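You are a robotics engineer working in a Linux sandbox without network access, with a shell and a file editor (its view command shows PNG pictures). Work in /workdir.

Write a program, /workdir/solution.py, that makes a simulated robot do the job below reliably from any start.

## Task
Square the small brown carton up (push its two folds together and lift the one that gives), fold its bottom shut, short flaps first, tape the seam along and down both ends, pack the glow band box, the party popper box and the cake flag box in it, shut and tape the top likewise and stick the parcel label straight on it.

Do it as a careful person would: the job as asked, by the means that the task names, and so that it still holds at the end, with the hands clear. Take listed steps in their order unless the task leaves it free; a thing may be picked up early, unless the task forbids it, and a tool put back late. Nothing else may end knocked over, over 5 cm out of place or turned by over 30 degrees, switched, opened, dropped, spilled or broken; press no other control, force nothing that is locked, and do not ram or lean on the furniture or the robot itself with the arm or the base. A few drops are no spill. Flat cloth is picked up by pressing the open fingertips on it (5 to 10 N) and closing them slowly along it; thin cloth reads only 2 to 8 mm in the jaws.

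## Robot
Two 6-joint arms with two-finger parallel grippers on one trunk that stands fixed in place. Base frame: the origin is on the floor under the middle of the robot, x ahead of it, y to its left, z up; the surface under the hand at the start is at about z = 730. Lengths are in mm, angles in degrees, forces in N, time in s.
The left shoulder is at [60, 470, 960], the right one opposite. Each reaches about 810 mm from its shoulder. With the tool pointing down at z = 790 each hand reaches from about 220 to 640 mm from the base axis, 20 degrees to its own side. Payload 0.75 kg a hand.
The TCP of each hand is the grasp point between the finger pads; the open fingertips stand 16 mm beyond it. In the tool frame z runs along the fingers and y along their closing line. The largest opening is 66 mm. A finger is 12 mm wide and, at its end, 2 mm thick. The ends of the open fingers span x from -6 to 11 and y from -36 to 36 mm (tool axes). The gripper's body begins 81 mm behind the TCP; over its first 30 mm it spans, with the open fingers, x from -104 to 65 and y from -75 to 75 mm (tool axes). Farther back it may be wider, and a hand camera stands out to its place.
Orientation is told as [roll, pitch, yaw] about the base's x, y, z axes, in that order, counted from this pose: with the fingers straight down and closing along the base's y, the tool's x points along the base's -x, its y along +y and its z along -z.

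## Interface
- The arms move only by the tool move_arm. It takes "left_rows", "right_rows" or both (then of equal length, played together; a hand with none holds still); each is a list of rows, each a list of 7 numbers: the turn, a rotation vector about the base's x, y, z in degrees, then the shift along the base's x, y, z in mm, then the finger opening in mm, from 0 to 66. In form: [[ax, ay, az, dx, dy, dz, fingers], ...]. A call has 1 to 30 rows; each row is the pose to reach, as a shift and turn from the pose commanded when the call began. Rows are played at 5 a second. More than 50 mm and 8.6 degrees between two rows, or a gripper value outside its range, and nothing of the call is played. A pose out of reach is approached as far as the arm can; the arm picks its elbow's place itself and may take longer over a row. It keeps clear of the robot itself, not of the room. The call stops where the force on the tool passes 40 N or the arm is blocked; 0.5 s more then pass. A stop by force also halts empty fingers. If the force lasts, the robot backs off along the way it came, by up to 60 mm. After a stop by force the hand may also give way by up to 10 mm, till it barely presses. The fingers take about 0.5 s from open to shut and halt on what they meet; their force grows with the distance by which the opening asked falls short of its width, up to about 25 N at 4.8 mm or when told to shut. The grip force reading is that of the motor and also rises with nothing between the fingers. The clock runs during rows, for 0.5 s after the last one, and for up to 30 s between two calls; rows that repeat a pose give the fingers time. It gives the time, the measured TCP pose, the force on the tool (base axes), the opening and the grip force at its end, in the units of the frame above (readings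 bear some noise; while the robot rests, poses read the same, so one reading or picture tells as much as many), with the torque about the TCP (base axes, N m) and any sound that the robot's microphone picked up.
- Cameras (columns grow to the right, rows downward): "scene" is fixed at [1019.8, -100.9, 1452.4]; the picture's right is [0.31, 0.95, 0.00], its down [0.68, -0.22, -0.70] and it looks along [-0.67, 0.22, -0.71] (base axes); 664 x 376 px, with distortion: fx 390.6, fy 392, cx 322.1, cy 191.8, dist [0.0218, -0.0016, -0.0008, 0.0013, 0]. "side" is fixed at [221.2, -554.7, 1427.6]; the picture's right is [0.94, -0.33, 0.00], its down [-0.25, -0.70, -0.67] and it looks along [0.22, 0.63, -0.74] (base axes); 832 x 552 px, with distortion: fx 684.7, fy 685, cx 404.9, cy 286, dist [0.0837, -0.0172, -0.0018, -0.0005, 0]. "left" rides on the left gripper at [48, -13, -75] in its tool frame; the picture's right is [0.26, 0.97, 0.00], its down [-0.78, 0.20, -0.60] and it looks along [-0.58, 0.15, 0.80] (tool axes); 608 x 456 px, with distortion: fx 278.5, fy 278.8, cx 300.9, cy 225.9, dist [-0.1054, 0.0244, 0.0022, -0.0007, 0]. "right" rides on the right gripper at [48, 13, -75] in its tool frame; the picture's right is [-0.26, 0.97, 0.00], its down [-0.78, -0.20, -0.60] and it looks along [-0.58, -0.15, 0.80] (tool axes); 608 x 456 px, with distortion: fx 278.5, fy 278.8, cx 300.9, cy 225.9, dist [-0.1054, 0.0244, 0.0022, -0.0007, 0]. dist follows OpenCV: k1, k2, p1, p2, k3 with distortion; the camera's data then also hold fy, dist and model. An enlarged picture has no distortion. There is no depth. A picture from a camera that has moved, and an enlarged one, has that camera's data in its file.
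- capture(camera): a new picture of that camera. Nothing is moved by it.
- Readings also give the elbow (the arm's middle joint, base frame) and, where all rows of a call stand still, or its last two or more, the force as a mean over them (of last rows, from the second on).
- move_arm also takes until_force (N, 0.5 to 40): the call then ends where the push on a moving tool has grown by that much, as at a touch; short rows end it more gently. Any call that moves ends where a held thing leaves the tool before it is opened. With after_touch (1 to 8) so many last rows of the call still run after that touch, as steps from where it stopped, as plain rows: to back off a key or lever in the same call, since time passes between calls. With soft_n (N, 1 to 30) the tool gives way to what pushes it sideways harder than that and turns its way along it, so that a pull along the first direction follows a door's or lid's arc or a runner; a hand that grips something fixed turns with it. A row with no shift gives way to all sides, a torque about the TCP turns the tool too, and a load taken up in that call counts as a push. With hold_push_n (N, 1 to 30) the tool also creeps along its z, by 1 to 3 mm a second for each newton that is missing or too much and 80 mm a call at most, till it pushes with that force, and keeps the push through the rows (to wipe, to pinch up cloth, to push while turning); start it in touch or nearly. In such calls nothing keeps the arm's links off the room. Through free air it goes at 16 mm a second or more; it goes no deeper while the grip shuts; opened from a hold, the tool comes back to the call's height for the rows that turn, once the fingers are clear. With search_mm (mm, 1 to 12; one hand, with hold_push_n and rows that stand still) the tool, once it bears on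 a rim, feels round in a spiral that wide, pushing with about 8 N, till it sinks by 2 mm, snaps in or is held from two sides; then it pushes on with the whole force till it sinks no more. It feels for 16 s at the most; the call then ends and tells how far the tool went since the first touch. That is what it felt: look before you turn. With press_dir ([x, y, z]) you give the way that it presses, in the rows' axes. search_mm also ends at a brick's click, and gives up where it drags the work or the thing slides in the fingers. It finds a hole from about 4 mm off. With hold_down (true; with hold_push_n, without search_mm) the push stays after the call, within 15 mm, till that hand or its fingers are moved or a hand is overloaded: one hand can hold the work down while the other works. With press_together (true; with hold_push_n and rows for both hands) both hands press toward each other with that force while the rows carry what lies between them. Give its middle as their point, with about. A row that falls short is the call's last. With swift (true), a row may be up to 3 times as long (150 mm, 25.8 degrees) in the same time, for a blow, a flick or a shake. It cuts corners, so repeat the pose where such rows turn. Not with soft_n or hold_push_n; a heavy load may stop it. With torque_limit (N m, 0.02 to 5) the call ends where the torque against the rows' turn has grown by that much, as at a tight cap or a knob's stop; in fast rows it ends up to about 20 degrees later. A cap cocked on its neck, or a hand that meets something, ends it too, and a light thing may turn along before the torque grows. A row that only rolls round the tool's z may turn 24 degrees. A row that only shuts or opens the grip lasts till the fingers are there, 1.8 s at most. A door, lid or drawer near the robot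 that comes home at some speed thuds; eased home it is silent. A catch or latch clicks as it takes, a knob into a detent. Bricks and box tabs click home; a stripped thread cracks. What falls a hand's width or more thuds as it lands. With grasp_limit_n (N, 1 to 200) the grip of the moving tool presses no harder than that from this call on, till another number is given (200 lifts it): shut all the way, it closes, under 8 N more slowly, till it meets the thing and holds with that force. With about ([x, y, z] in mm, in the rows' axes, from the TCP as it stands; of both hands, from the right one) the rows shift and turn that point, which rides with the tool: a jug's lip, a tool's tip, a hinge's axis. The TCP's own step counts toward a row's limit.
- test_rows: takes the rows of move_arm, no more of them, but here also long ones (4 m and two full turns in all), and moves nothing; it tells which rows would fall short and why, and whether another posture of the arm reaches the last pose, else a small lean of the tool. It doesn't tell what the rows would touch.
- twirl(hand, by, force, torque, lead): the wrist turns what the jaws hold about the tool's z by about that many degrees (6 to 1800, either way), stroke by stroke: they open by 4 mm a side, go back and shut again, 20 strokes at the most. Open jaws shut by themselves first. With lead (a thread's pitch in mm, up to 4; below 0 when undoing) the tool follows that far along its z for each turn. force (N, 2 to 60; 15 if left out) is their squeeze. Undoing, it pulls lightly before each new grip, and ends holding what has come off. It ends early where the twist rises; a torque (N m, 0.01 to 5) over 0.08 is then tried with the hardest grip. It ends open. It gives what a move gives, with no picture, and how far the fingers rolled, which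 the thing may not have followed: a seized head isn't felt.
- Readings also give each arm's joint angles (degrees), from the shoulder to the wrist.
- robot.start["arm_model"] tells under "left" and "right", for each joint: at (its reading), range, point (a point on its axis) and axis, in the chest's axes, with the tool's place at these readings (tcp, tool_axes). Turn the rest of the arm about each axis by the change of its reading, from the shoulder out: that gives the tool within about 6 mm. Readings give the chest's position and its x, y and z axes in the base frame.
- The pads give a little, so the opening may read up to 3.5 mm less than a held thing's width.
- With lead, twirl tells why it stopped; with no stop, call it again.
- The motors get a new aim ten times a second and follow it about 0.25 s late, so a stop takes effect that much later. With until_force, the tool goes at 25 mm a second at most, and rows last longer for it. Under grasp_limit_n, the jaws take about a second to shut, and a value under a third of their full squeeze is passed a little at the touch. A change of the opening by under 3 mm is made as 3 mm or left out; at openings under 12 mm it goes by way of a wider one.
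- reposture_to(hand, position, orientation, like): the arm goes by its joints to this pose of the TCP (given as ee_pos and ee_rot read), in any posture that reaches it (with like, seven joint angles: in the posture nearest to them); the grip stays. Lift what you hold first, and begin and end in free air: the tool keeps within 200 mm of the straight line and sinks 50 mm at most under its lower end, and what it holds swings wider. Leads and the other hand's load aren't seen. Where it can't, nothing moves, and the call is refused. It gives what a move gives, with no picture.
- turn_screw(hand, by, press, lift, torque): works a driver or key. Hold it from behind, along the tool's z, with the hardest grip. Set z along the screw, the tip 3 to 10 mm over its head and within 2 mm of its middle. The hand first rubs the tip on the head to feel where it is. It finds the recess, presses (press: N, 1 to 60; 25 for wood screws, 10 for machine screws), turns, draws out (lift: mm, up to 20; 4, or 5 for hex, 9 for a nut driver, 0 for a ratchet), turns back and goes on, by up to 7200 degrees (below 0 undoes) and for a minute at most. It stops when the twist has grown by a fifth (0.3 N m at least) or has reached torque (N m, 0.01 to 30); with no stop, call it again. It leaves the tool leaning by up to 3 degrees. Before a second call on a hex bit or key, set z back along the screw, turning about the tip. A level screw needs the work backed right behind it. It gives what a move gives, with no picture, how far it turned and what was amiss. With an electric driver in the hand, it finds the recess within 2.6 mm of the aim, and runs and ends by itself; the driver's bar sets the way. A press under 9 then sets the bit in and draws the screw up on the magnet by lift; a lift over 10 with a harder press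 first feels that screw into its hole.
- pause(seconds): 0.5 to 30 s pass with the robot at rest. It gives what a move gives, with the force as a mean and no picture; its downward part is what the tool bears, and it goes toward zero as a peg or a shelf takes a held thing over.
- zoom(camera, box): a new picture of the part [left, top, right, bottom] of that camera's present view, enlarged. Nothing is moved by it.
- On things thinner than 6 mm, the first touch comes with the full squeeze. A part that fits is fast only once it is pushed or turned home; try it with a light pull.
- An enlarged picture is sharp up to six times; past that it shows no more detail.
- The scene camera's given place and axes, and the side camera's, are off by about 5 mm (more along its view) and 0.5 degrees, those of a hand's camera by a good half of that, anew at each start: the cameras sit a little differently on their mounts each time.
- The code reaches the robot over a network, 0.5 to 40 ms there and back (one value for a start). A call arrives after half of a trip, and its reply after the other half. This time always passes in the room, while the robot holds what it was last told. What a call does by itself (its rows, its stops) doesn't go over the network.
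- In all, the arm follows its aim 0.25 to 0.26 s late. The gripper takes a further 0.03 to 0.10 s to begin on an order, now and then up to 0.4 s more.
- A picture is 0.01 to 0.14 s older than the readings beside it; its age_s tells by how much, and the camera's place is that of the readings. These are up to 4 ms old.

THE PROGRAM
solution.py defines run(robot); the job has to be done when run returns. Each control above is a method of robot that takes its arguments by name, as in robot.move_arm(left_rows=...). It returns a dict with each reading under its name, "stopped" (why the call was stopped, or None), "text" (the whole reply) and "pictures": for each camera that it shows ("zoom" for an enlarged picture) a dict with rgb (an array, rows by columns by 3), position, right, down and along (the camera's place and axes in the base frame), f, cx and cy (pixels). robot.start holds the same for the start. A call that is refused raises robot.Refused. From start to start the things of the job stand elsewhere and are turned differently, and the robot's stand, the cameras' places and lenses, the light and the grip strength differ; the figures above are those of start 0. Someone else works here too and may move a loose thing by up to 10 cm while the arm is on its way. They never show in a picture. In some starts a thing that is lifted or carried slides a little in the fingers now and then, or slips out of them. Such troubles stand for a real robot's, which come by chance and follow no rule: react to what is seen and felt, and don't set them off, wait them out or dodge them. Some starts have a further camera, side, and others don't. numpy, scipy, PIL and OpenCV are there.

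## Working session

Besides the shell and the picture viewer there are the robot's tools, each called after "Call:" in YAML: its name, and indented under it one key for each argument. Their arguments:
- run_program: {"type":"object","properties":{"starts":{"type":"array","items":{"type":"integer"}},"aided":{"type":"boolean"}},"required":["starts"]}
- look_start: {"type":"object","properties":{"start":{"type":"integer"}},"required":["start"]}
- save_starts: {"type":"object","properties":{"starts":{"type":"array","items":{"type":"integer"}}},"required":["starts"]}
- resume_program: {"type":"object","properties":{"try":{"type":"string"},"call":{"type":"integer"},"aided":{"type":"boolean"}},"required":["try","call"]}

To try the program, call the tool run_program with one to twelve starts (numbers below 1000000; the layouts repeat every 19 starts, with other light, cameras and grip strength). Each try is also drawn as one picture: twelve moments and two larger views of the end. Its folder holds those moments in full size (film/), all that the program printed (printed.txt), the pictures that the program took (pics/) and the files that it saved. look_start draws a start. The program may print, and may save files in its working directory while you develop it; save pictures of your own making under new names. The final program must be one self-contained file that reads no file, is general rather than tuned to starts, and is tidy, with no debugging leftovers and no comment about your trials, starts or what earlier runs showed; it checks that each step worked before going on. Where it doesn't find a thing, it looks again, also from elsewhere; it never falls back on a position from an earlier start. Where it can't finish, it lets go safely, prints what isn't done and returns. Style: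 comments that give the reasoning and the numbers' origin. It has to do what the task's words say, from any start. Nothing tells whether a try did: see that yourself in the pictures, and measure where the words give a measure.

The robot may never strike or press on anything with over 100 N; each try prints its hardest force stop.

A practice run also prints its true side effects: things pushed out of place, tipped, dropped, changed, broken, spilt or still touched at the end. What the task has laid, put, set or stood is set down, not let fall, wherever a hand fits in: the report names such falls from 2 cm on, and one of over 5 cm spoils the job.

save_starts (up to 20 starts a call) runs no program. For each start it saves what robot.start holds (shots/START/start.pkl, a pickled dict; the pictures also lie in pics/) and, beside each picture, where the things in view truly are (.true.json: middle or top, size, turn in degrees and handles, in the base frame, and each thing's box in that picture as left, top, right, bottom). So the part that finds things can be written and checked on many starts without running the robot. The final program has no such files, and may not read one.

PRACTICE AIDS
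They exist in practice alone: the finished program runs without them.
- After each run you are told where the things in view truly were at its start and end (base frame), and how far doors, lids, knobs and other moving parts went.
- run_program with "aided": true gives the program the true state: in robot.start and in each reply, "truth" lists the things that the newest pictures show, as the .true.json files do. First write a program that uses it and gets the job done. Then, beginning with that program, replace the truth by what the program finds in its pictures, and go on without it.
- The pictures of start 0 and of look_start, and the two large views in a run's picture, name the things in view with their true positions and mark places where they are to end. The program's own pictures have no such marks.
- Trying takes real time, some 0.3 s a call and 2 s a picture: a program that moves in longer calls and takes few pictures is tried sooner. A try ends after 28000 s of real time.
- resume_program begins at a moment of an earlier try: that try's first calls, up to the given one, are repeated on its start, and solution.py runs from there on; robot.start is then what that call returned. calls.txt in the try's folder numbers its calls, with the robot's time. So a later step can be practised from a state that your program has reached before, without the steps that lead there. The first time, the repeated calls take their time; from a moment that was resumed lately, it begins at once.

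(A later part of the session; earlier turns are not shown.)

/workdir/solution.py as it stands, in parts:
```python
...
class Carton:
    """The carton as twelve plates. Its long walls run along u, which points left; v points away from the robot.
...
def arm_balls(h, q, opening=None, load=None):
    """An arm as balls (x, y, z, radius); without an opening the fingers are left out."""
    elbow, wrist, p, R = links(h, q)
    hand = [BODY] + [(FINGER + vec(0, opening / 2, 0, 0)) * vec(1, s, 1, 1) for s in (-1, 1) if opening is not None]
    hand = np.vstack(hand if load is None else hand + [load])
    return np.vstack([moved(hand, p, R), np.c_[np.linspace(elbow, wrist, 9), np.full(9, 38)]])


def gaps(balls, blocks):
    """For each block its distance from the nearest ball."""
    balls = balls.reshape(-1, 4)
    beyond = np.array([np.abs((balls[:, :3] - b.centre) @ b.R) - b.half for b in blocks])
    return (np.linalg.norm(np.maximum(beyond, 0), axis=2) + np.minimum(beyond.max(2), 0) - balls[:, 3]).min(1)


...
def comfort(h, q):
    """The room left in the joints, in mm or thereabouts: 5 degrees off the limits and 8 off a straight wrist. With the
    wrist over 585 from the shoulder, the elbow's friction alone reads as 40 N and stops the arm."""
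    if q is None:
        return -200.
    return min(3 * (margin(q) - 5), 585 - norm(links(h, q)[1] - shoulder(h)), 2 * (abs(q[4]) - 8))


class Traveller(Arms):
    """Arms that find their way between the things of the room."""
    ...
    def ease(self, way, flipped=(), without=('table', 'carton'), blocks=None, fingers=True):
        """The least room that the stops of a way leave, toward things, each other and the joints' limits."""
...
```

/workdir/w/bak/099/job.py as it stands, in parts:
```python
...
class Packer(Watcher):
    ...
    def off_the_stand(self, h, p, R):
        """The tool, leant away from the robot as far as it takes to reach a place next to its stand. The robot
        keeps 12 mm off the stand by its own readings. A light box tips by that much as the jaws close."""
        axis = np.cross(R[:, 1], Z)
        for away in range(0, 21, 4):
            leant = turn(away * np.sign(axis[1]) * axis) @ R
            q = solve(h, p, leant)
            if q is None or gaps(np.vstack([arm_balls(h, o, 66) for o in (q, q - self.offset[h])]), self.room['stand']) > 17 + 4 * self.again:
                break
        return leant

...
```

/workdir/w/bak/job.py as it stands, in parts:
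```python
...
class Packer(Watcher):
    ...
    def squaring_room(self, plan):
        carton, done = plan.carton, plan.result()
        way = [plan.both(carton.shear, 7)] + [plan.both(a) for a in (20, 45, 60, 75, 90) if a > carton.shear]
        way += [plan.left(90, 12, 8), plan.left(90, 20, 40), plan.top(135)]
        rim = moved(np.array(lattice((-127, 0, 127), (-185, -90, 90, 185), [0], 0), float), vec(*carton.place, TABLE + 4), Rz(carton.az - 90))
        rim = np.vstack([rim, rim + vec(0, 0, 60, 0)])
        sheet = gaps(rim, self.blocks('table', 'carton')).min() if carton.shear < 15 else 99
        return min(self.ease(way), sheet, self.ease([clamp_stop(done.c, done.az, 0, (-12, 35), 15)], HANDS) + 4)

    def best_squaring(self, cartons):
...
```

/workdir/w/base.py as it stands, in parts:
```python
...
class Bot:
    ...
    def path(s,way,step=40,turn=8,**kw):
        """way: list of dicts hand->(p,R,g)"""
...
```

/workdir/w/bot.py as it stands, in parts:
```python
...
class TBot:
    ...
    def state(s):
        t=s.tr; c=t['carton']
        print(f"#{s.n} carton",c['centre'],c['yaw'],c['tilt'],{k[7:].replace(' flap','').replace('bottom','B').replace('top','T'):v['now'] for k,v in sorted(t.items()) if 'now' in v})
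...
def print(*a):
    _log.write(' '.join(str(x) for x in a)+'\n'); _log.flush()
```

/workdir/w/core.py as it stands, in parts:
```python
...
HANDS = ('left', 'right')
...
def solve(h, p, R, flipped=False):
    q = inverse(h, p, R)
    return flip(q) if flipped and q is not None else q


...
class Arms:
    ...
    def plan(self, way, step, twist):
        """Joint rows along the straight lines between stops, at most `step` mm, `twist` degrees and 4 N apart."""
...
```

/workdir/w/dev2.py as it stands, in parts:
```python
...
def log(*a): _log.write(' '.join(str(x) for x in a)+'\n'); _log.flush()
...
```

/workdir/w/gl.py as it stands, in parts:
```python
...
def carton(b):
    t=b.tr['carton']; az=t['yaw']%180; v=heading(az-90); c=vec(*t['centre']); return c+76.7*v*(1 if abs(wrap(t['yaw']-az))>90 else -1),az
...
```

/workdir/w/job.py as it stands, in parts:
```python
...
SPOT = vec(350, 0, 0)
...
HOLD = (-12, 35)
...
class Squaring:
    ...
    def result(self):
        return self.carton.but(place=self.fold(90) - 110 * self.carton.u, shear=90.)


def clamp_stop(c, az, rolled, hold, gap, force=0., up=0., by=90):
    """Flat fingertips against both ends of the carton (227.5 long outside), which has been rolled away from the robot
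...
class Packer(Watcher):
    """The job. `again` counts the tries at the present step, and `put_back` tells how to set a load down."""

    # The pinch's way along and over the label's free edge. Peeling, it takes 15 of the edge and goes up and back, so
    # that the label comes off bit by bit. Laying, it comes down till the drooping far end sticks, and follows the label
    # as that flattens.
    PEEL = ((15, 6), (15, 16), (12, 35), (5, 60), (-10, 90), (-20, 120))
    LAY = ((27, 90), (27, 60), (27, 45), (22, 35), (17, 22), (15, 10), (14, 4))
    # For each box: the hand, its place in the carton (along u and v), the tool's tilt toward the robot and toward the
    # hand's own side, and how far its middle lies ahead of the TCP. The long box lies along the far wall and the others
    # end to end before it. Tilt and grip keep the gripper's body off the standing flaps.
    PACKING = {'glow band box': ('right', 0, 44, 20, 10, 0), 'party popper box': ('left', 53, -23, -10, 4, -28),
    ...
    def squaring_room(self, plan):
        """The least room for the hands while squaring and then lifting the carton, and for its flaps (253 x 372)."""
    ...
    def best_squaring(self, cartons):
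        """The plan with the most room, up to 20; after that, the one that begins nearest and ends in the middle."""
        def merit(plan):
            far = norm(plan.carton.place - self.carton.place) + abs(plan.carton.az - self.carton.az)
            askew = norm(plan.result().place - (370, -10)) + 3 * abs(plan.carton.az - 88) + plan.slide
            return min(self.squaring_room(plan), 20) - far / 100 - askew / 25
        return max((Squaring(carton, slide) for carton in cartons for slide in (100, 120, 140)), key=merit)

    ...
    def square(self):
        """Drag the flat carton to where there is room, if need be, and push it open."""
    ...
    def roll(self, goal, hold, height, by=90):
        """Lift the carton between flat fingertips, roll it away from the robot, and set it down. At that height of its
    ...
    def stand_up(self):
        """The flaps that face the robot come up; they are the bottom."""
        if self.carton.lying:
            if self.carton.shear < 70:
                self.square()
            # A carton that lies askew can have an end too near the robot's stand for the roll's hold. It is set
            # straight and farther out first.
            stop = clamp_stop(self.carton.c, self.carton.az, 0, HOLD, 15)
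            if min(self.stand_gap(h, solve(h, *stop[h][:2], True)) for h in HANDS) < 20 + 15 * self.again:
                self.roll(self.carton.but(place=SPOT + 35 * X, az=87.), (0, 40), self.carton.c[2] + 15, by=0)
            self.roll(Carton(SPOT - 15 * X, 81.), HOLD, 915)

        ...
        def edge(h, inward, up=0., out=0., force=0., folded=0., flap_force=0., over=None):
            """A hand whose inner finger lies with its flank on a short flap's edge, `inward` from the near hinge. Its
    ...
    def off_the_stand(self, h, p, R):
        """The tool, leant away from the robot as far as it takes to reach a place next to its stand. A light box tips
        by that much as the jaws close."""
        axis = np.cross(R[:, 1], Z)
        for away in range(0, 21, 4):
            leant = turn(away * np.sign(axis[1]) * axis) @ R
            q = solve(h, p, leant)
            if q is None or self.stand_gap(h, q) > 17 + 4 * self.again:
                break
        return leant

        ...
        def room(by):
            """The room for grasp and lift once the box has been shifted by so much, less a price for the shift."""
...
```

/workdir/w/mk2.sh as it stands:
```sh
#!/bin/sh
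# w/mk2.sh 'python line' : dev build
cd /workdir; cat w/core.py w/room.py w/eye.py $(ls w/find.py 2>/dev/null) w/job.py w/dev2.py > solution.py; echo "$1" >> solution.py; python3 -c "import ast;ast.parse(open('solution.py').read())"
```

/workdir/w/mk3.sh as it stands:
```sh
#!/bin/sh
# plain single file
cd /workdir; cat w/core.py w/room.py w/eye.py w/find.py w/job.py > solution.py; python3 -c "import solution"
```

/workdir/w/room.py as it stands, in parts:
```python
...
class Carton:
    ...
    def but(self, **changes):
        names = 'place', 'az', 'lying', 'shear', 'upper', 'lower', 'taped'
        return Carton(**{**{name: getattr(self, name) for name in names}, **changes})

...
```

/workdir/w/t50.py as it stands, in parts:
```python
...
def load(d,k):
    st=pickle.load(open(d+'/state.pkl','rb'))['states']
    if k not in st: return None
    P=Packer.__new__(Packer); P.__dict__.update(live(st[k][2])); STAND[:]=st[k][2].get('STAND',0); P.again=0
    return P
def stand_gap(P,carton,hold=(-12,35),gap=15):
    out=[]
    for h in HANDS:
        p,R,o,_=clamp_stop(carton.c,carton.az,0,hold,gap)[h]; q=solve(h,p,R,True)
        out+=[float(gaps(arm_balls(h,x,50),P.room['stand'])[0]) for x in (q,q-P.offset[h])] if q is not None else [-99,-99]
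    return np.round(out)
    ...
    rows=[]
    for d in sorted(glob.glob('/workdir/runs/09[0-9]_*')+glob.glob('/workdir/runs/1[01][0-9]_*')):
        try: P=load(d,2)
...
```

Call:
resume_program:
  try: "116_start1016"
  call: 91
  aided: true

```text
start 1016: the program ran to its end; ended at 317 s after 87 calls; force stops 0; side effects: none; picture: runs/117_start1016/film.png
truly, at the start (base frame, mm): small brown carton middle [394.0, 90.0, 732.0], turned -87.0 degrees; glow band box middle [338.0, -221.0, 757.0], turned 3.0 degrees; small brown carton inside top [349.0, 88.0, 808.0], turned -87.0 degrees; party popper box middle [470.0, 355.0, 760.0], turned 80.0 degrees; cake flag box middle [554.0, 340.0, 755.0], turned 80.0 degrees; parcel label middle [357.0, 375.0, 814.0], turned 80.0 degrees; label feeder middle [331.0, 379.0, 776.0], turned 80.0 degrees; order board middle [430.0, 362.0, 734.0], turned 80.0 degrees; small brown carton back bottom flap middle [312.0, -63.0, 741.0], turned to 0.0 degrees (shut 90.0, open 0.0); small brown carton back wall middle [400.0, -59.0, 741.0], turned to 178.0 degrees (shut 90.0, open 0.0); yellow birthday t-shirt middle [350.0, 619.0, 758.0], its own corners (two of the hem, then the upper outer ends) [[287.0, 637.0, 732.0], [316.0, 550.0, 732.0], [346.0, 523.0, 731.0], [306.0, 701.0, 731.0]], the middle of its top edge [450.0, 598.0, 732.0], 20% lying open; small brown carton front bottom flap middle [305.0, 86.0, 732.0], turned to 0.0 degrees (shut 90.0, open 0.0); small brown carton left bottom flap middle [307.0, 122.0, 738.0], turned to 0.0 degrees (shut 90.0, open 0.0); small brown carton back top flap middle [489.0, -55.0, 741.0], turned to 0.0 degrees (shut 90.0, open 0.0); small brown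 carton left wall middle [392.0, 126.0, 738.0], turned to 2.0 degrees (shut 90.0, open 0.0); small brown carton front top flap middle [482.0, 94.0, 732.0], turned to 0.0 degrees (shut 90.0, open 0.0)
truly, at the end (base frame, mm): small brown carton middle [424.0, 145.0, 732.0], turned -95.0 degrees; glow band box middle [338.0, -221.0, 757.0], turned 3.0 degrees; small brown carton inside top [379.0, 149.0, 808.0], turned -95.0 degrees; party popper box middle [470.0, 355.0, 760.0], turned 80.0 degrees; cake flag box middle [554.0, 340.0, 755.0], turned 80.0 degrees; parcel label middle [357.0, 375.0, 814.0], turned 80.0 degrees; small brown carton back top flap middle [502.0, 34.0, 845.0], turned to 0.0 degrees (shut 90.0, open 0.0); small brown carton left bottom flap middle [345.0, 213.0, 790.0], turned to 0.0 degrees (shut 90.0, open 0.0); small brown carton back wall middle [414.0, 43.0, 845.0], turned to 133.3 degrees (shut 90.0, open 0.0); label feeder middle [331.0, 379.0, 776.0], turned 80.0 degrees; small brown carton right top flap middle [493.0, -25.0, 787.0], turned to -0.0 degrees (shut 90.0, open 0.0); small brown carton right wall middle [408.0, -17.0, 787.0], turned to 46.7 degrees (shut 90.0, open 0.0); small brown carton left wall middle [429.0, 205.0, 790.0], turned to 46.7 degrees (shut 90.0, open 0.0); small brown carton back bottom flap middle [326.0, 51.0, 845.0], turned to 0.0 degrees (shut 90.0, open 0.0); small brown carton right bottom flap middle [324.0, -9.0, 787.0], turned to -0.0 degrees (shut 90.0, open 0.0); order board middle [430.0, 362.0, 734.0], turned 80.0 degrees
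truly, parts that move: small brown carton back bottom flap turns from 90 (shut) to 0 (open) degrees: 0 at the start, 0 to 0 on the way, 0 at the end; small brown carton back wall turns from 90 (shut) to 0 (open) degrees: 178 at the start, 46 to 178 on the way, 133.3 at the end; small brown carton front bottom flap turns from 90 (shut) to 0 (open) degrees: 0 at the start, 0 to 0 on the way, 0 at the end; small brown carton left bottom flap turns from 90 (shut) to 0 (open) degrees: 0 at the start, 0 to 0 on the way, 0 at the end; small brown carton back top flap turns from 90 (shut) to 0 (open) degrees: 0 at the start, 0 to 0 on the way, 0 at the end; small brown carton left wall turns from 90 (shut) to 0 (open) degrees: 2 at the start, 2 to 134 on the way, 46.7 at the end; small brown carton front top flap turns from 90 (shut) to 0 (open) degrees: 0 at the start, 0 to 0.2 on the way, 0.2 at the end; small brown carton left top flap turns from 90 (shut) to 0 (open) degrees: 0 at the start, 0 to 0 on the way, 0 at the end
```

```bash
cd /workdir && cut -c1-220 runs/117_start1016/log.txt; cut -c1-200 runs/117_start1016/trace.txt | head -48
```

```text
resumed /workdir/runs/116_start1016/keys.pkl 2 0.0
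== 2 standing it bottom up at call 91, 0s 92 MB
#93 jump left
#94 jump right
#108 jump left
#109 jump right
#113 carton v4 [411.1,26.2] az 86.9 sh 61 [0,0,0,0] r0.45 | true [412.1,27.7] az 87.0 sh 61 [0,0,0,0] 8s
#115 jump left
#116 jump right
#119 stays carton False true off 2 r0.36
#121 jump left
#122 jump right
#126 carton v8 [411.7,26.2] az 86.6 sh 61 [0,0,0,0] r0.48 | true [413.1,27.6] az 87.0 sh 61 [0,0,0,0] 
#128 jump left
#129 jump right
#141 jump left
#142 jump right
#146 carton v10 None  | true [419.5,93.8] az 85.0 sh 47 [0,0,0,0] 3s
#150 carton v12 None  | true [419.5,93.8] az 85.0 sh 47 [0,0,0,0] 5s
#154 carton v14 None  | true [419.5,93.8] az 85.0 sh 47 [0,0,0,0] 9s
#154 carton v14 [417.8,88.4] az 83.9 sh 47 [0,0,0,0] r0.53 | true [419.5,93.8] az 85.0 sh 47 [0,0,0,0] 
TROUBLE #154 Trouble with standing it bottom up: the carton has not turned ['stand_up:1831', 'roll:1813', 'see_turned:1819']
#158 carton v16 [418.3,90.1] az 83.9 sh 47 [0,0,0,0] r0.52 | true [419.5,93.8] az 85.0 sh 47 [0,0,0,0] 
#162 carton v18 [417.9,89.8] az 83.9 sh 47 [0,0,0,0] r0.51 | true [419.5,93.8] az 85.0 sh 47 [0,0,0,0] 
TROUBLE #162 Trouble with standing it bottom up: there is no room to square the carton ['stand_up:1825', 'square:1724', 'push_open:1759']
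#166 carton v20 [418.1,90.2] az 84.1 sh 47 [0,0,0,0] r0.52 | true [419.5,93.8] az 85.0 sh 47 [0,0,0,0] 
#170 carton v22 [418,89.9] az 84.0 sh 47 [0,0,0,0] r0.51 | true [419.5,93.8] az 85.0 sh 47 [0,0,0,0] 
TROUBLE #170 Trouble with standing it bottom up: there is no room to square the carton ['stand_up:1825', 'square:1724', 'push_open:1759']
#174 carton v24 [417.8,89.9] az 83.9 sh 47 [0,0,0,0] r0.51 | true [419.5,93.8] az 85.0 sh 47 [0,0,0,0] 
#178 carton v26 [418.3,90] az 83.9 sh 47 [0,0,0,0] r0.52 | true [419.5,93.8] az 85.0 sh 47 [0,0,0,0] 
TROUBLE #178 Trouble with standing it bottom up: there is no room to square the carton ['stand_up:1825', 'square:1724', 'push_open:1759']
FAILED #178 Trouble('gave up') []
#92 travel:653 l p=[566,384,1093] e=[-0.3,1.6,2] F=[-6,1,0] w=65.9 r p=[528,-388,1008] e=[0.1,2.8,1.6] F=[10,5,0] w=65.9 
#95 travel:653 l p=[419,156,914] e=[2.9,1.3,0.9] F=[-9,3,1] w=50.0 r p=[316,-137,917] e=[0,1.7,3.9] F=[2,1,3] w=50.0 
#98 roll:1804 l p=[412,148,855] e=[-0.7,2.8,2.1] F=[2,0,3] w=50.0 r p=[319,-129,853] e=[-1,0.1,0.9] F=[-6,-5,5] w=50.0 
#99 settle:392 l p=[413,145,851] e=[0.7,-0.5,-1.4] F=[2,-0,4] w=50.0 r p=[319,-128,853] e=[-0.2,1,0.7] F=[-4,-7,3] w=50.0 
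#100 settle:392 l p=[412,145,850] e=[-0.6,0,-3] F=[2,0,2] w=50.0 r p=[320,-130,851] e=[0.2,-0.8,-1.8] F=[-5,-5,4] w=50.0 
#101 roll:1808 l p=[398,119,854] e=[-9.3,-11.7,1.2] F=[-6,4,2] w=50.0 r p=[326,-109,857] e=[1.2,5.4,4.1] F=[-6,-8,2] w=50.0 
#102 roll:1808 l p=[397,115,855] e=[-9.5,-13.1,2.3] F=[-4,5,3] w=50.0 r p=[327,-106,857] e=[1.6,6.2,4.6] F=[-6,-8,3] w=50.0 
#103 roll:1808 l p=[396,113,855] e=[-9.7,-13.4,2.5] F=[-6,6,3] w=50.0 r p=[328,-104,857] e=[1.5,5.7,4.4] F=[-6,-8,1] w=50.0 
#104 roll:1810 l p=[384,111,868] e=[-7,-11,0.1] F=[8,-3,-5] w=50.0 r p=[373,-112,869] e=[-5.6,9.4,1.8] F=[-8,-4,3] w=50.0 
#105 roll:1811 l p=[393,137,864] e=[0.4,-0.3,-3.8] F=[6,-3,-7] w=50.0 r p=[379,-137,866] e=[1.2,-0.2,-1.3] F=[5,4,-7] w=50.0 
#106 roll:1812 l p=[396,167,961] e=[1.8,0,-2.1] F=[1,-1,-6] w=50.0 r p=[375,-168,960] e=[-1.1,-1.2,-2.4] F=[-2,-0,-6] w=50.0 
#107 travel:653 l p=[566,313,1138] e=[0.9,3.8,-4.1] F=[8,-4,-2] w=50.0 r p=[570,-333,1132] e=[-0.1,-1.2,-2.7] F=[-0,1,-7] w=50.0 
#110 travel:653 l p=[299,219,1057] e=[1.4,0.7,2] F=[3,-2,-5] w=65.9 r p=[437,-229,1053] e=[-1.5,0.7,-1.2] F=[-11,-5,-6] w=65.9 
#111 watch:1406 l p=[299,219,1057] e=[1.4,0.7,2.2] F=[2,-1,-4] w=65.9 r p=[437,-229,1054] e=[-1.5,0.8,-1] F=[-10,-6,-5] w=65.9 
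#114 travel:653 l p=[542,399,1032] e=[-0.8,1.8,-0.6] F=[-0,-2,3] w=65.9 r p=[528,-390,1009] e=[0.1,1.1,1.4] F=[10,5,0] w=65.9 
#117 travel:653 l p=[410,184,893] e=[2.2,2.5,0] F=[0,-1,3] w=50.0 r p=[391,-126,895] e=[-0.6,1.6,2.1] F=[4,1,4] w=49.7 
#120 travel:653 l p=[568,317,1138] e=[1.1,1.9,-2.7] F=[1,-0,-6] w=50.0 r p=[567,-332,1134] e=[-2.6,-0.8,-1.3] F=[-0,1,-7] w=50.0 
#123 travel:653 l p=[324,245,1048] e=[0.3,0.5,1.9] F=[3,-3,-5] w=65.9 r p=[464,-204,1045] e=[-1.1,-0.5,-0.6] F=[-12,-6,-5] w=65.9 
#124 watch:1406 l p=[324,245,1048] e=[0.2,0.5,2.1] F=[2,-2,-5] w=65.9 r p=[464,-204,1045] e=[-1.1,-0.5,-0.6] F=[-13,-6,-6] w=65.9 
#127 travel:653 l p=[541,399,1031] e=[-1.5,1.8,-0.9] F=[-0,-1,5] w=65.9 r p=[529,-389,1009] e=[0.4,2,1.5] F=[10,6,-0] w=65.9 
#130 travel:653 l p=[411,183,893] e=[2.3,1.6,-0.6] F=[1,-2,2] w=50.0 r p=[392,-127,895] e=[0.5,0.7,1.8] F=[4,0,5] w=49.7 
#131 roll:1804 l p=[411,173,836] e=[3.6,1.3,2.3] F=[-5,3,6] w=50.0 r p=[394,-118,835] e=[2,-0.3,1.9] F=[-7,-4,6] w=50.0 
#132 settle:392 l p=[407,171,831] e=[-0.2,-0.8,-2] F=[-4,2,6] w=50.0 r p=[392,-117,832] e=[-0.6,0.8,-1.4] F=[-6,-4,6] w=50.0 
#133 settle:392 l p=[406,172,831] e=[-1.6,-0.2,-2.7] F=[-4,3,3] w=50.0 r p=[391,-118,833] e=[-1.3,0.2,0.2] F=[-3,-4,6] w=50.0 
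#134 roll:1808 l p=[398,147,835] e=[-9.2,-9.5,1.6] F=[-4,3,4] w=50.0 r p=[384,-94,837] e=[-9.1,8.8,4] F=[-5,-6,7] w=50.0 
#135 roll:1808 l p=[397,144,835] e=[-9.7,-9.9,1.9] F=[-5,4,5] w=50.0 r p=[384,-92,837] e=[-9.2,8.4,3.9] F=[-6,-6,5] w=50.0 
#136 roll:1808 l p=[397,141,836] e=[-9.1,-10.4,2.5] F=[-6,2,4] w=50.0 r p=[384,-89,837] e=[-9.1,8.8,3.7] F=[-6,-7,7] w=50.0 
#137 roll:1810 l p=[378,106,886] e=[-10.1,-9.8,3.8] F=[-6,4,5] w=50.0 r p=[345,-120,886] e=[-4.6,6.7,3.4] F=[-6,-3,5] w=50.0 
#138 roll:1811 l p=[389,132,877] e=[-1,1.3,-4.8] F=[6,-4,-7] w=50.0 r p=[347,-141,881] e=[-0.3,0.1,-1.1] F=[6,4,-8] w=50.0 
#139 roll:1812 l p=[395,161,975] e=[0.1,1.1,-2.4] F=[0,-1,-7] w=50.0 r p=[341,-171,978] e=[-1.9,0.4,0.5] F=[9,4,-5] w=50.0 
#140 travel:653 l p=[563,303,1139] e=[0.1,1.6,-4.5] F=[10,-2,-3] w=50.0 r p=[569,-333,1133] e=[-1,-1.3,-2.1] F=[0,0,-7] w=50.0 
#143 travel:653 l p=[248,216,1105] e=[0.7,-2.2,2.6] F=[2,-2,-4] w=65.9 r p=[388,-229,1103] e=[-0.6,0.4,0.6] F=[-9,-5,-6] w=65.9 
#144 watch:1406 l p=[248,216,1106] e=[0.5,-2.3,2.9] F=[3,-2,-4] w=65.9 r p=[388,-229,1103] e=[-0.5,0.5,0.8] F=[-9,-6,-6] w=65.9 
#147 travel:653 l p=[388,230,1105] e=[0.1,1.4,2.6] F=[-10,3,-6] w=65.9 r p=[247,-218,1105] e=[0.2,1,3] F=[5,5,6] w=65.9 
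#148 watch:1406 l p=[388,230,1106] e=[0.2,1.4,2.7] F=[-9,3,-5] w=65.9 r p=[247,-218,1105] e=[0.1,1,2.8] F=[6,4,5] w=65.9 
#151 travel:653 l p=[347,177,1152] e=[-0.5,1.7,2.6] F=[-8,6,-8] w=65.9 r p=[347,-175,1148] e=[-0.8,1.5,-1.1] F=[-10,-8,-11] w=65.9 
#152 watch:1406 l p=[347,177,1152] e=[-0.5,1.6,2.7] F=[-8,8,-7] w=65.9 r p=[347,-175,1148] e=[-0.8,1.5,-1] F=[-9,-7,-9] w=65.9 
#155 travel:653 l p=[329,306,1035] e=[-1.4,-0.6,0.2] F=[8,-3,3] w=65.9 r p=[472,-141,1034] e=[0.5,0.4,-0.9] F=[-13,-7,-4] w=65.9 
#156 watch:1406 l p=[329,306,1035] e=[-1.5,-0.6,0.1] F=[6,-3,2] w=65.9 r p=[472,-141,1034] e=[0.7,0.4,-0.8] F=[-12,-7,-3] w=65.9 
#159 travel:653 l p=[329,309,1035] e=[-1.7,0.5,-0.6] F=[6,-4,-0] w=65.9 r p=[472,-139,1034] e=[-0.4,0.6,-0.4] F=[-12,-8,-5] w=65.9 
#160 watch:1406 l p=[329,309,1035] e=[-1.8,0.6,-0.6] F=[5,-3,-0] w=65.9 r p=[472,-139,1034] e=[-0.4,0.7,-0.4] F=[-10,-7,-3] w=65.9 
#163 travel:653 l p=[329,309,1035] e=[-1.6,0.9,-0.6] F=[6,-2,0] w=65.9 r p=[471,-139,1034] e=[-0.7,0.8,-0.9] F=[16,9,5] w=65.9 
#164 watch:1406 l p=[328,309,1035] e=[-1.7,0.9,-0.6] F=[6,-0,0] w=65.9 r p=[471,-139,1034] e=[-0.8,0.7,-0.8] F=[14,8,5] w=65.9 
#167 travel:653 l p=[328,308,1035] e=[-2.2,0.1,-0.3] F=[5,-3,-0] w=65.9 r p=[471,-139,1034] e=[-0.6,0.8,-0.5] F=[-8,-5,-4] w=65.9 
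#168 watch:1406 l p=[328,308,1035] e=[-2.2,0.1,-0.3] F=[6,-2,-0] w=65.9 r p=[471,-139,1034] e=[-0.6,0.8,-0.4] F=[-8,-4,-5] w=65.9 
#171 travel:653 l p=[328,308,1035] e=[-2.3,0.4,-0.3] F=[5,-1,-0] w=65.9 r p=[471,-139,1035] e=[-0.9,0.8,0.2] F=[3,2,1] w=65.9 
#172 watch:1406 l p=[328,308,1035] e=[-2.4,0.4,-0.3] F=[4,-2,-1] w=65.9 r p=[471,-139,1035] e=[-0.9,0.8,0.4] F=[4,2,-1] w=65.9 
#175 travel:653 l p=[328,309,1035] e=[-2.2,0.4,-0.2] F=[5,-2,-1] w=65.9 r p=[471,-139,1035] e=[-0.7,0.7,0.7] F=[1,1,-3] w=65.9 
```

View /workdir/runs/117_start1016/film.png

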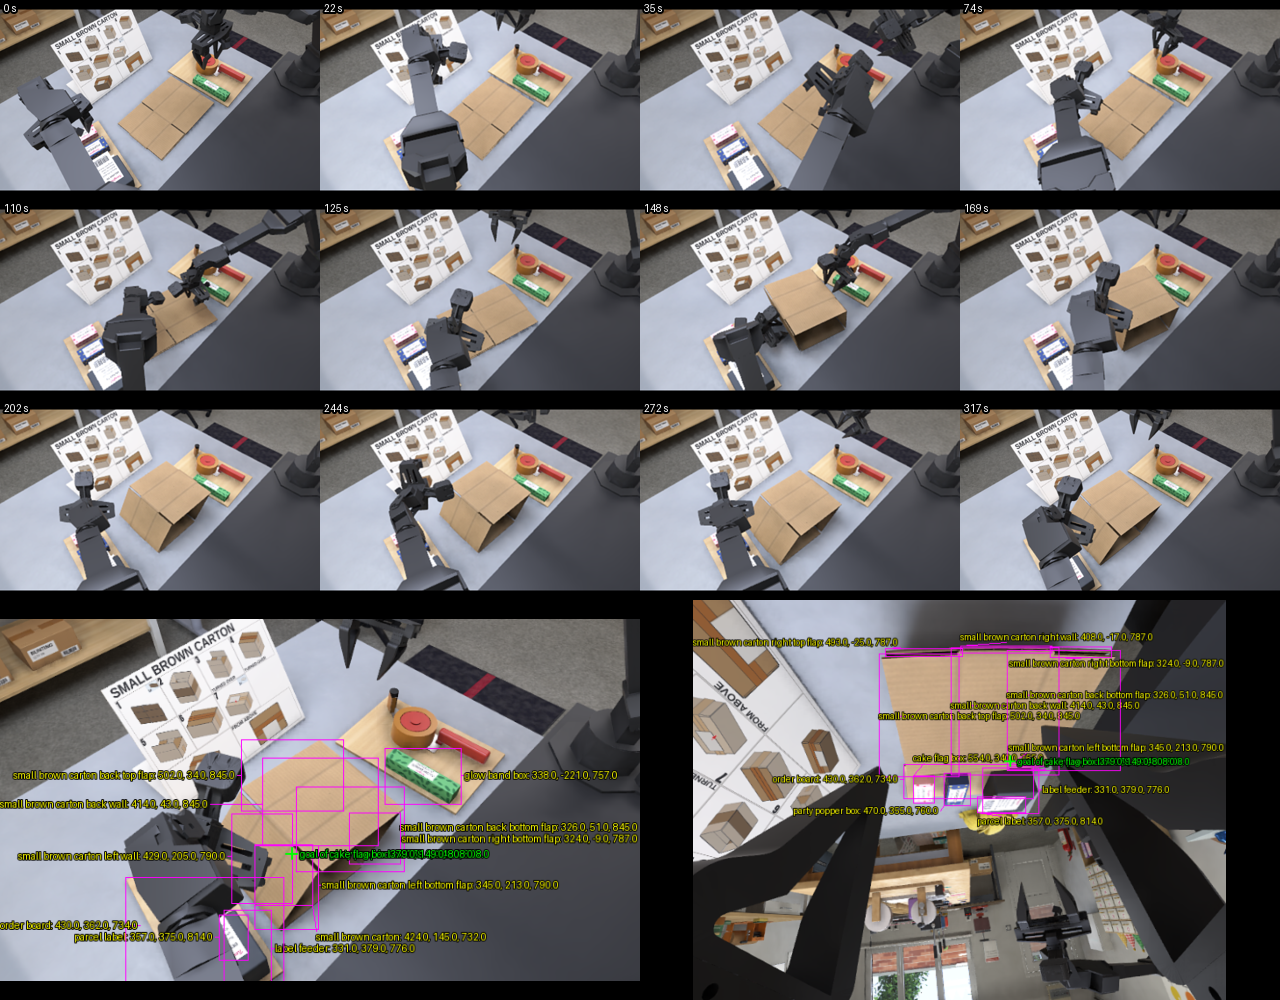

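```bash
cd /workdir && python3 - <<'EOF'
import glob,re,os
seen=set()
out=[]
for d in sorted(glob.glob('runs/09[0-9]_*')+glob.glob('runs/1[01][0-9]_*')):
    try: t=open(d+'/trace.txt').read(); lg=open(d+'/log.txt').read()
    except: continue
    if '== 1 ' not in lg or '== 2 ' not in lg: continue
    L=[l for l in t.split('\n') if ' roll:' in l][1:5]
    if len(L)<4: continue
    ey=[[float(m.split(',')[1]) for m in re.findall(r'e=\[([^\]]*)\]',l)] for l in L]
    a,b=lg.split('== 2 ')[:2]
    sh=re.findall(r'true \[[^\]]*\] az (\S+) sh (\d+)',a)[-1]; sh2=re.findall(r'true \[[^\]]*\] az \S+ sh (\d+)',b)[:1]
    out.append(f"{os.path.basename(d)[9:]}:{sh[1]}>{sh2[0] if sh2 else ''} "+','.join(f'{e[1]-e[0]:.0f}' for e in ey))
print(' | '.join(out))
EOF
cat > w/t52.py <<'EOF'
__name__='x'
exec(open('/workdir/w/t50.py').read())
_sr=Packer.squaring_room
def sg(P,plan):
    done=plan.result(); stop=clamp_stop(done.c,done.az,0,HOLD,15)
    return min(P.stand_gap(h,solve(h,*stop[h][:2],True)) for h in HANDS)
for d in sys.argv[1:]:
    P=load('/workdir/runs/'+d,1)
    for m in (None,20,35):
        Packer.squaring_room=_sr if m is None else (lambda self,plan:min(_sr(self,plan),sg(self,plan)-m))
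        self=P
        goal = self.best_squaring(self.carton.but(place=(x, y), az=az) for x in range(324, 461, 32) for y in range(-20, 61, 20) for az in range(60, 121, 12))
        for size in (1, .5):
            near = itertools.product(*((0, -by * size, by * size) for by in (16, 10, 6)))
            goal = self.best_squaring(goal.carton.but(place=goal.carton.place + (x, y), az=goal.carton.az + az) for x, y, az in near)
        print(d,m,goal.carton.place,goal.carton.az,goal.slide,'room',round(_sr(P,goal)),'stand',round(sg(P,goal)),np.round(goal.result().place))
EOF
python3 w/t52.py 116_start1016 097_start47 091_start28
```

```text
20:86>89 1,0,0,-1 | 25:85>85 3,-0,-1,0 | 26:85>88 6,1,0,-0 | 27:86>90 1,0,0,-1 | 28:84>84 4,-0,-1,0 | 29:86>89 -1,0,0,-2 | 34:86>90 2,1,1,-0 | 36:86>87 3,-0,-0,0 | 37:85>91 5,1,-0,0 | 38:86>89 -0,-0,-0,-1 | 39:86>88 0,0,-0,-1 | 40:85>88 -0,-0,-0,0 | 41:86>89 2,0,0,0 | 47:83>83 3,-1,-1,0 | 1010:85>90 2,-0,0,-0 | 51:87>87 -3,-1,-0,0 | 52:85>85 7,2,-0,0 | 53:86>88 1,1,1,-1 | 54:82>91 -1,-0,-0,0 | 55:86>87 3,0,0,-0 | 56:86>86 6,1,-0,0 | 1016:84>91 5,1,0,1
116_start1016 None [372.  40.] 72 100 room 8 stand 12 [364.  16.]
116_start1016 20 [444.  40.] 81.0 120 room 11 stand 116 [437.  -4.]
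116_start1016 35 [444.  40.] 81.0 120 room 11 stand 116 [437.  -4.]
097_start47 None [396.  45.] 69.0 100 room 11 stand 17 [387.  22.]
097_start47 20 [444.  40.] 81.0 120 room 11 stand 117 [437.  -4.]
097_start47 35 [444.  40.] 81.0 120 room 11 stand 117 [437.  -4.]
091_start28 None [396.  45.] 69.0 100 room 11 stand 17 [387.  22.]
091_start28 20 [444.  40.] 81.0 120 room 11 stand 116 [437.  -4.]
091_start28 35 [444.  40.] 81.0 120 room 11 stand 116 [437.  -4.]
```

```bash
cd /workdir && python3 - <<'EOF'
s=open('w/bak/job_113.py').read()
def rep(old,new):
    global s
    assert s.count(old)==1,old
    s=s.replace(old,new)
rep('''                self.square()
            self.roll(Carton(SPOT - 15 * X, 81.), (-12, 35), 915)
''','''                self.square()
            hold = max(self.HOLDS, key=lambda hold: min(self.clamp_gap(self.carton, hold), 15 + 8 * self.again))
            self.roll(Carton(SPOT - 15 * X, 81.), hold, 915)
''')
rep('''        return min(self.ease(way), sheet, self.ease([clamp_stop(done.c, done.az, 0, (-12, 35), 15)], HANDS) + 4)
''','''        lifting = self.ease([clamp_stop(done.c, done.az, 0, self.HOLDS[0], 15)], HANDS) + 4
        # Squaring leaves the carton up to 4 degrees and 10 mm off the plan, which brings a hand 25 nearer the stand.
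        return min(self.ease(way), sheet, lifting, self.clamp_gap(done, self.HOLDS[0]) - 25)

    def clamp_gap(self, carton, hold):
        """How far the hands keep off the robot's stand when they take the lying carton."""
        stop = clamp_stop(carton.c, carton.az, 0, hold, 15)
        return min(self.stand_gap(h, solve(h, *stop[h][:2], True)) for h in HANDS)
''')
rep('''    # The pinch's way along and over the label's free edge.''','''    # Where the lying carton's end walls are held to stand it up, ahead of and over their middle. The first hold leaves
    # the most room over the things on the table, and the others keep farther off the robot's stand.
    HOLDS = ((-12, 35), (-2, 39), (8, 43), (18, 47))
    # The pinch's way along and over the label's free edge.''')
rep('''        """The tool, leant away from the robot as far as it takes to reach a place next to its stand. The robot
        keeps 12 mm off the stand by its own readings. A light box tips by that much as the jaws close."""
''','''        """The tool, leant away from the robot as far as it takes to reach a place next to its stand. A light box tips
        by that much as the jaws close."""
''')
rep('''            if q is None:
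                break
            true_and_read = np.vstack([arm_balls(h, posture, 66) for posture in (q, q - self.offset[h])])
            if gaps(true_and_read, self.room['stand']) > 17 + 4 * self.again:
                break
''','''            if q is None or self.stand_gap(h, q) > 17 + 4 * self.again:
                break
''')
open('w/job.py','w').write(s)
EOF
w/mk3.sh; awk 'length>120' solution.py
cat > w/t52.py <<'EOF'
__name__='x'
exec(open('/workdir/w/t50.py').read())
import time
_cg=Packer.clamp_gap
def one(d):
    try: P=load(d,1)
    except Exception as e: return None
    if not P or not hasattr(P,'room'): return None
    out=os.path.basename(d)
    try:
      for m in (None,1):
        Packer.clamp_gap=_cg if m else (lambda *a:999)
        self=P; t=time.process_time()
        goal = self.best_squaring(self.carton.but(place=(x, y), az=az) for x in range(324, 461, 32) for y in range(-20, 61, 20) for az in range(60, 121, 12))
        for size in (1, .5):
            near = itertools.product(*((0, -by * size, by * size) for by in (16, 10, 6)))
            goal = self.best_squaring(goal.carton.but(place=goal.carton.place + (x, y), az=goal.carton.az + az) for x, y, az in near)
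        out+=f' | {goal.carton.place} {goal.carton.az} {goal.slide} room {P.squaring_room(goal):.0f} stand {_cg(P,goal.result(),(-12,35)):.0f} {time.process_time()-t:.0f}s'
    except Exception as e: return out+repr(e)
    return out
by={}
for d in sorted(glob.glob('/workdir/runs/0[6-9][0-9]_*')+glob.glob('/workdir/runs/1[01][0-9]_*')):
    if os.path.exists(d+'/state.pkl'): by[int(d.split('start')[1])%19]=d
k=int(sys.argv[1])
for l in sorted(by)[k::4]: print(l,one(by[l]),flush=True)
EOF
nproc; for k in 0 1 2 3; do OMP_NUM_THREADS=1 python3 w/t52.py $k > /tmp/t52_$k.txt 2>&1 & done; wait; cat /tmp/t52_?.txt | sort -n
```

```text
2
0 101_start19 | [364.  40.] 87.0 120 room 21 stand 82 4s | [364.  40.] 87.0 120 room 21 stand 82 4s
1 097_start39 | [372.  15.] 87.0 100 room 22 stand 91 4s | [372.  15.] 87.0 100 room 22 stand 91 4s
2 109_start40 | [364.  55.] 87.0 120 room 19 stand 82 4s | [364.  55.] 87.0 120 room 19 stand 82 4s
3 109_start1010 | [340.  25.] 87.0 100 room 20 stand 52 4s | [340.  25.] 87.0 100 room 20 stand 52 4s
4 109_start23 | [396.  10.] 105.0 100 room 13 stand 63 4s | [396.  10.] 105.0 100 room 13 stand 63 4s
5 100_start24 | [460.  25.] 93.0 100 room 9 stand 170 4s | [460.  25.] 93.0 100 room 9 stand 170 4s
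6 102_start25 | [412.  25.] 72 100 room 5 stand 52 4s | [412.  25.] 72 100 room 5 stand 52 4s
7 113_start26 | [348.  35.] 90 100 room 3 stand 72 4s | [348.  35.] 90 100 room 3 stand 72 4s
8 091_start27 | [388.  30.] 108 100 room 5 stand 47 4s | [388.  30.] 108 100 room 5 stand 47 4s
9 117_start1016 | [372.  40.] 72 100 room 8 stand 12 4s | [444.  40.] 81.0 120 room 11 stand 116 4s
10 102_start29 | [364.   5.] 99.0 100 room 14 stand 66 4s | [364.   5.] 99.0 100 room 14 stand 66 4s
11 109_start30 | [380. -15.] 87.0 100 room 21 stand 99 4s | [380. -15.] 87.0 100 room 21 stand 99 4s
12 089_start31 | [388.  40.] 99.0 100 room 14 stand 89 4s | [388.  40.] 99.0 100 room 14 stand 89 4s
13 114_start51 | [460.  25.] 105.0 100 room 14 stand 131 4s | [460.  25.] 105.0 100 room 14 stand 131 4s
14 114_start52 | [348.  45.] 96 100 room 20 stand 41 4s | [348.  40.] 93.0 100 room 19 stand 51 4s
15 114_start53 | [364.  50.] 105.0 140 room 13 stand 49 4s | [364.  50.] 105.0 140 room 13 stand 49 4s
16 114_start54 | [452.   0.] 84 100 room 12 stand 158 3s | [452.   0.] 84 100 room 12 stand 158 4s
17 114_start55 | [444.  45.] 108 120 room 18 stand 106 3s | [444.  45.] 108 120 room 18 stand 106 4s
18 114_start56 | [372.  20.] 81.0 100 room 21 stand 50 3s | [372.  20.] 81.0 100 room 21 stand 50 4s
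```

```bash
cd /workdir && w/mk2.sh "UNTIL=3; RESUME=['116_']; Packer.HOLDS=((18,47),)"
```

```text
(no output)
```

Call:
resume_program:
  try: "116_start1016"
  call: 91
  aided: true

```text
start 1016: the program ran to its end; ended at 211 s after 22 calls; force stops 0; side effects: none; picture: runs/118_start1016/film.png
truly, at the start (base frame, mm): small brown carton middle [394.0, 90.0, 732.0], turned -87.0 degrees; glow band box middle [338.0, -221.0, 757.0], turned 3.0 degrees; small brown carton inside top [349.0, 88.0, 808.0], turned -87.0 degrees; party popper box middle [470.0, 355.0, 760.0], turned 80.0 degrees; cake flag box middle [554.0, 340.0, 755.0], turned 80.0 degrees; parcel label middle [357.0, 375.0, 814.0], turned 80.0 degrees; label feeder middle [331.0, 379.0, 776.0], turned 80.0 degrees; order board middle [430.0, 362.0, 734.0], turned 80.0 degrees; small brown carton back bottom flap middle [312.0, -63.0, 741.0], turned to 0.0 degrees (shut 90.0, open 0.0); small brown carton back wall middle [400.0, -59.0, 741.0], turned to 178.0 degrees (shut 90.0, open 0.0); yellow birthday t-shirt middle [350.0, 619.0, 758.0], its own corners (two of the hem, then the upper outer ends) [[287.0, 637.0, 732.0], [316.0, 550.0, 732.0], [346.0, 523.0, 731.0], [306.0, 701.0, 731.0]], the middle of its top edge [450.0, 598.0, 732.0], 20% lying open; small brown carton front bottom flap middle [305.0, 86.0, 732.0], turned to 0.0 degrees (shut 90.0, open 0.0); small brown carton left bottom flap middle [307.0, 122.0, 738.0], turned to 0.0 degrees (shut 90.0, open 0.0); small brown carton back top flap middle [489.0, -55.0, 741.0], turned to 0.0 degrees (shut 90.0, open 0.0); small brown carton left wall middle [392.0, 126.0, 738.0], turned to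 2.0 degrees (shut 90.0, open 0.0); small brown carton front top flap middle [482.0, 94.0, 732.0], turned to 0.0 degrees (shut 90.0, open 0.0)
truly, at the end (base frame, mm): small brown carton middle [260.0, 14.0, 856.0], turned -99.0 degrees; glow band box middle [338.0, -221.0, 757.0], turned 3.0 degrees; small brown carton inside top [336.0, 2.0, 901.0], turned -99.0 degrees; party popper box middle [470.0, 355.0, 760.0], turned 80.0 degrees; cake flag box middle [554.0, 340.0, 755.0], turned 80.0 degrees; parcel label middle [357.0, 375.0, 814.0], turned 80.0 degrees; small brown carton right bottom flap middle [319.0, -108.0, 941.0], turned to -0.0 degrees (shut 90.0, open 0.0); small brown carton left bottom flap middle [353.0, 113.0, 941.0], turned to 0.0 degrees (shut 90.0, open 0.0); small brown carton front bottom flap middle [260.0, 14.0, 945.0], turned to 0.0 degrees (shut 90.0, open 0.0); small brown carton back bottom flap middle [412.0, -9.0, 945.0], turned to 0.0 degrees (shut 90.0, open 0.0); small brown carton right wall middle [319.0, -108.0, 856.0], turned to 90.2 degrees (shut 90.0, open 0.0); small brown carton left wall middle [353.0, 113.0, 856.0], turned to 90.2 degrees (shut 90.0, open 0.0); small brown carton back wall middle [412.0, -9.0, 856.0], turned to 89.8 degrees (shut 90.0, open 0.0); red tape gun middle [404.0, -337.0, 768.0], turned 3.0 degrees; small brown carton right top flap middle [319.0, -108.0, 772.0], turned to -0.0 degrees (shut 90.0, open 0.0); small brown carton left top flap middle [353.0, 113.0, 772.0], turned to -0.0 degrees (shut 90.0, open 0.0)
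truly, parts that move: small brown carton back bottom flap turns from 90 (shut) to 0 (open) degrees: 0 at the start, 0 to 0 on the way, 0 at the end; small brown carton back wall turns from 90 (shut) to 0 (open) degrees: 178 at the start, 88.4 to 178 on the way, 89.8 at the end; small brown carton front bottom flap turns from 90 (shut) to 0 (open) degrees: 0 at the start, 0 to 0 on the way, 0 at the end; small brown carton left bottom flap turns from 90 (shut) to 0 (open) degrees: 0 at the start, 0 to 0 on the way, 0 at the end; small brown carton back top flap turns from 90 (shut) to 0 (open) degrees: 0 at the start, 0 to 1 on the way, 1 at the end; small brown carton left wall turns from 90 (shut) to 0 (open) degrees: 2 at the start, 2 to 91.6 on the way, 90.2 at the end; small brown carton front top flap turns from 90 (shut) to 0 (open) degrees: 0 at the start, 0 to 0.2 on the way, 0.2 at the end; small brown carton right top flap turns from 90 (shut) to 0 (open) degrees: -0 at the start, -0 to -0 on the way, -0 at the end
```

```bash
cd /workdir && cut -c1-220 runs/118_start1016/log.txt; grep " roll:" runs/118_start1016/trace.txt | cut -c1-200;  w/mk2.sh "UNTIL=3"
```

```text
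resumed /workdir/runs/116_start1016/keys.pkl 2 0.0
== 2 standing it bottom up at call 91, 0s 92 MB
#93 jump left
#94 jump right
#108 jump left
#109 jump right
#113 carton v4 [333.8,0.5] az 81.0 sh 89 [2,0,2,0] r0.45 | true [335.8,2.3] az 81.0 sh 90 [0,0,-0,0] 
== done at call 113, 42s
#98 roll:1810 l p=[431,142,858] e=[0.8,2.2,3.9] F=[-7,3,4] w=50.0 r p=[336,-135,856] e=[-0.8,0.3,1.5] F=[-3,-4,6] w=50.0 
#101 roll:1814 l p=[423,121,854] e=[-2.5,-4.6,-0.3] F=[4,14,4] w=50.0 r p=[344,-121,855] e=[2.1,-0.2,0.3] F=[-8,-18,6] w=50.2 
#102 roll:1814 l p=[426,122,854] e=[0.7,-1,-0.5] F=[4,17,4] w=50.0 r p=[345,-120,855] e=[2.3,-1,0.5] F=[-10,-23,8] w=50.2 
#103 roll:1814 l p=[426,122,854] e=[1.1,-0.6,-0.5] F=[4,18,5] w=50.0 r p=[345,-120,855] e=[2.3,-1,0.5] F=[-11,-22,8] w=50.2 
#104 roll:1816 l p=[402,118,852] e=[1.5,-0.7,-0.5] F=[-6,17,5] w=50.0 r p=[362,-133,852] e=[1.4,0.1,-0.3] F=[-9,-16,5] w=50.0 
#105 roll:1817 l p=[403,133,847] e=[0.5,-0.4,-4.9] F=[7,-4,-8] w=50.0 r p=[361,-148,853] e=[2.2,0.3,1] F=[6,4,-8] w=50.0 
#106 roll:1818 l p=[409,164,942] e=[1.5,0.8,-5.5] F=[8,-3,-5] w=50.0 r p=[355,-178,947] e=[1.4,-0.3,0.2] F=[7,4,-5] w=50.0 
```

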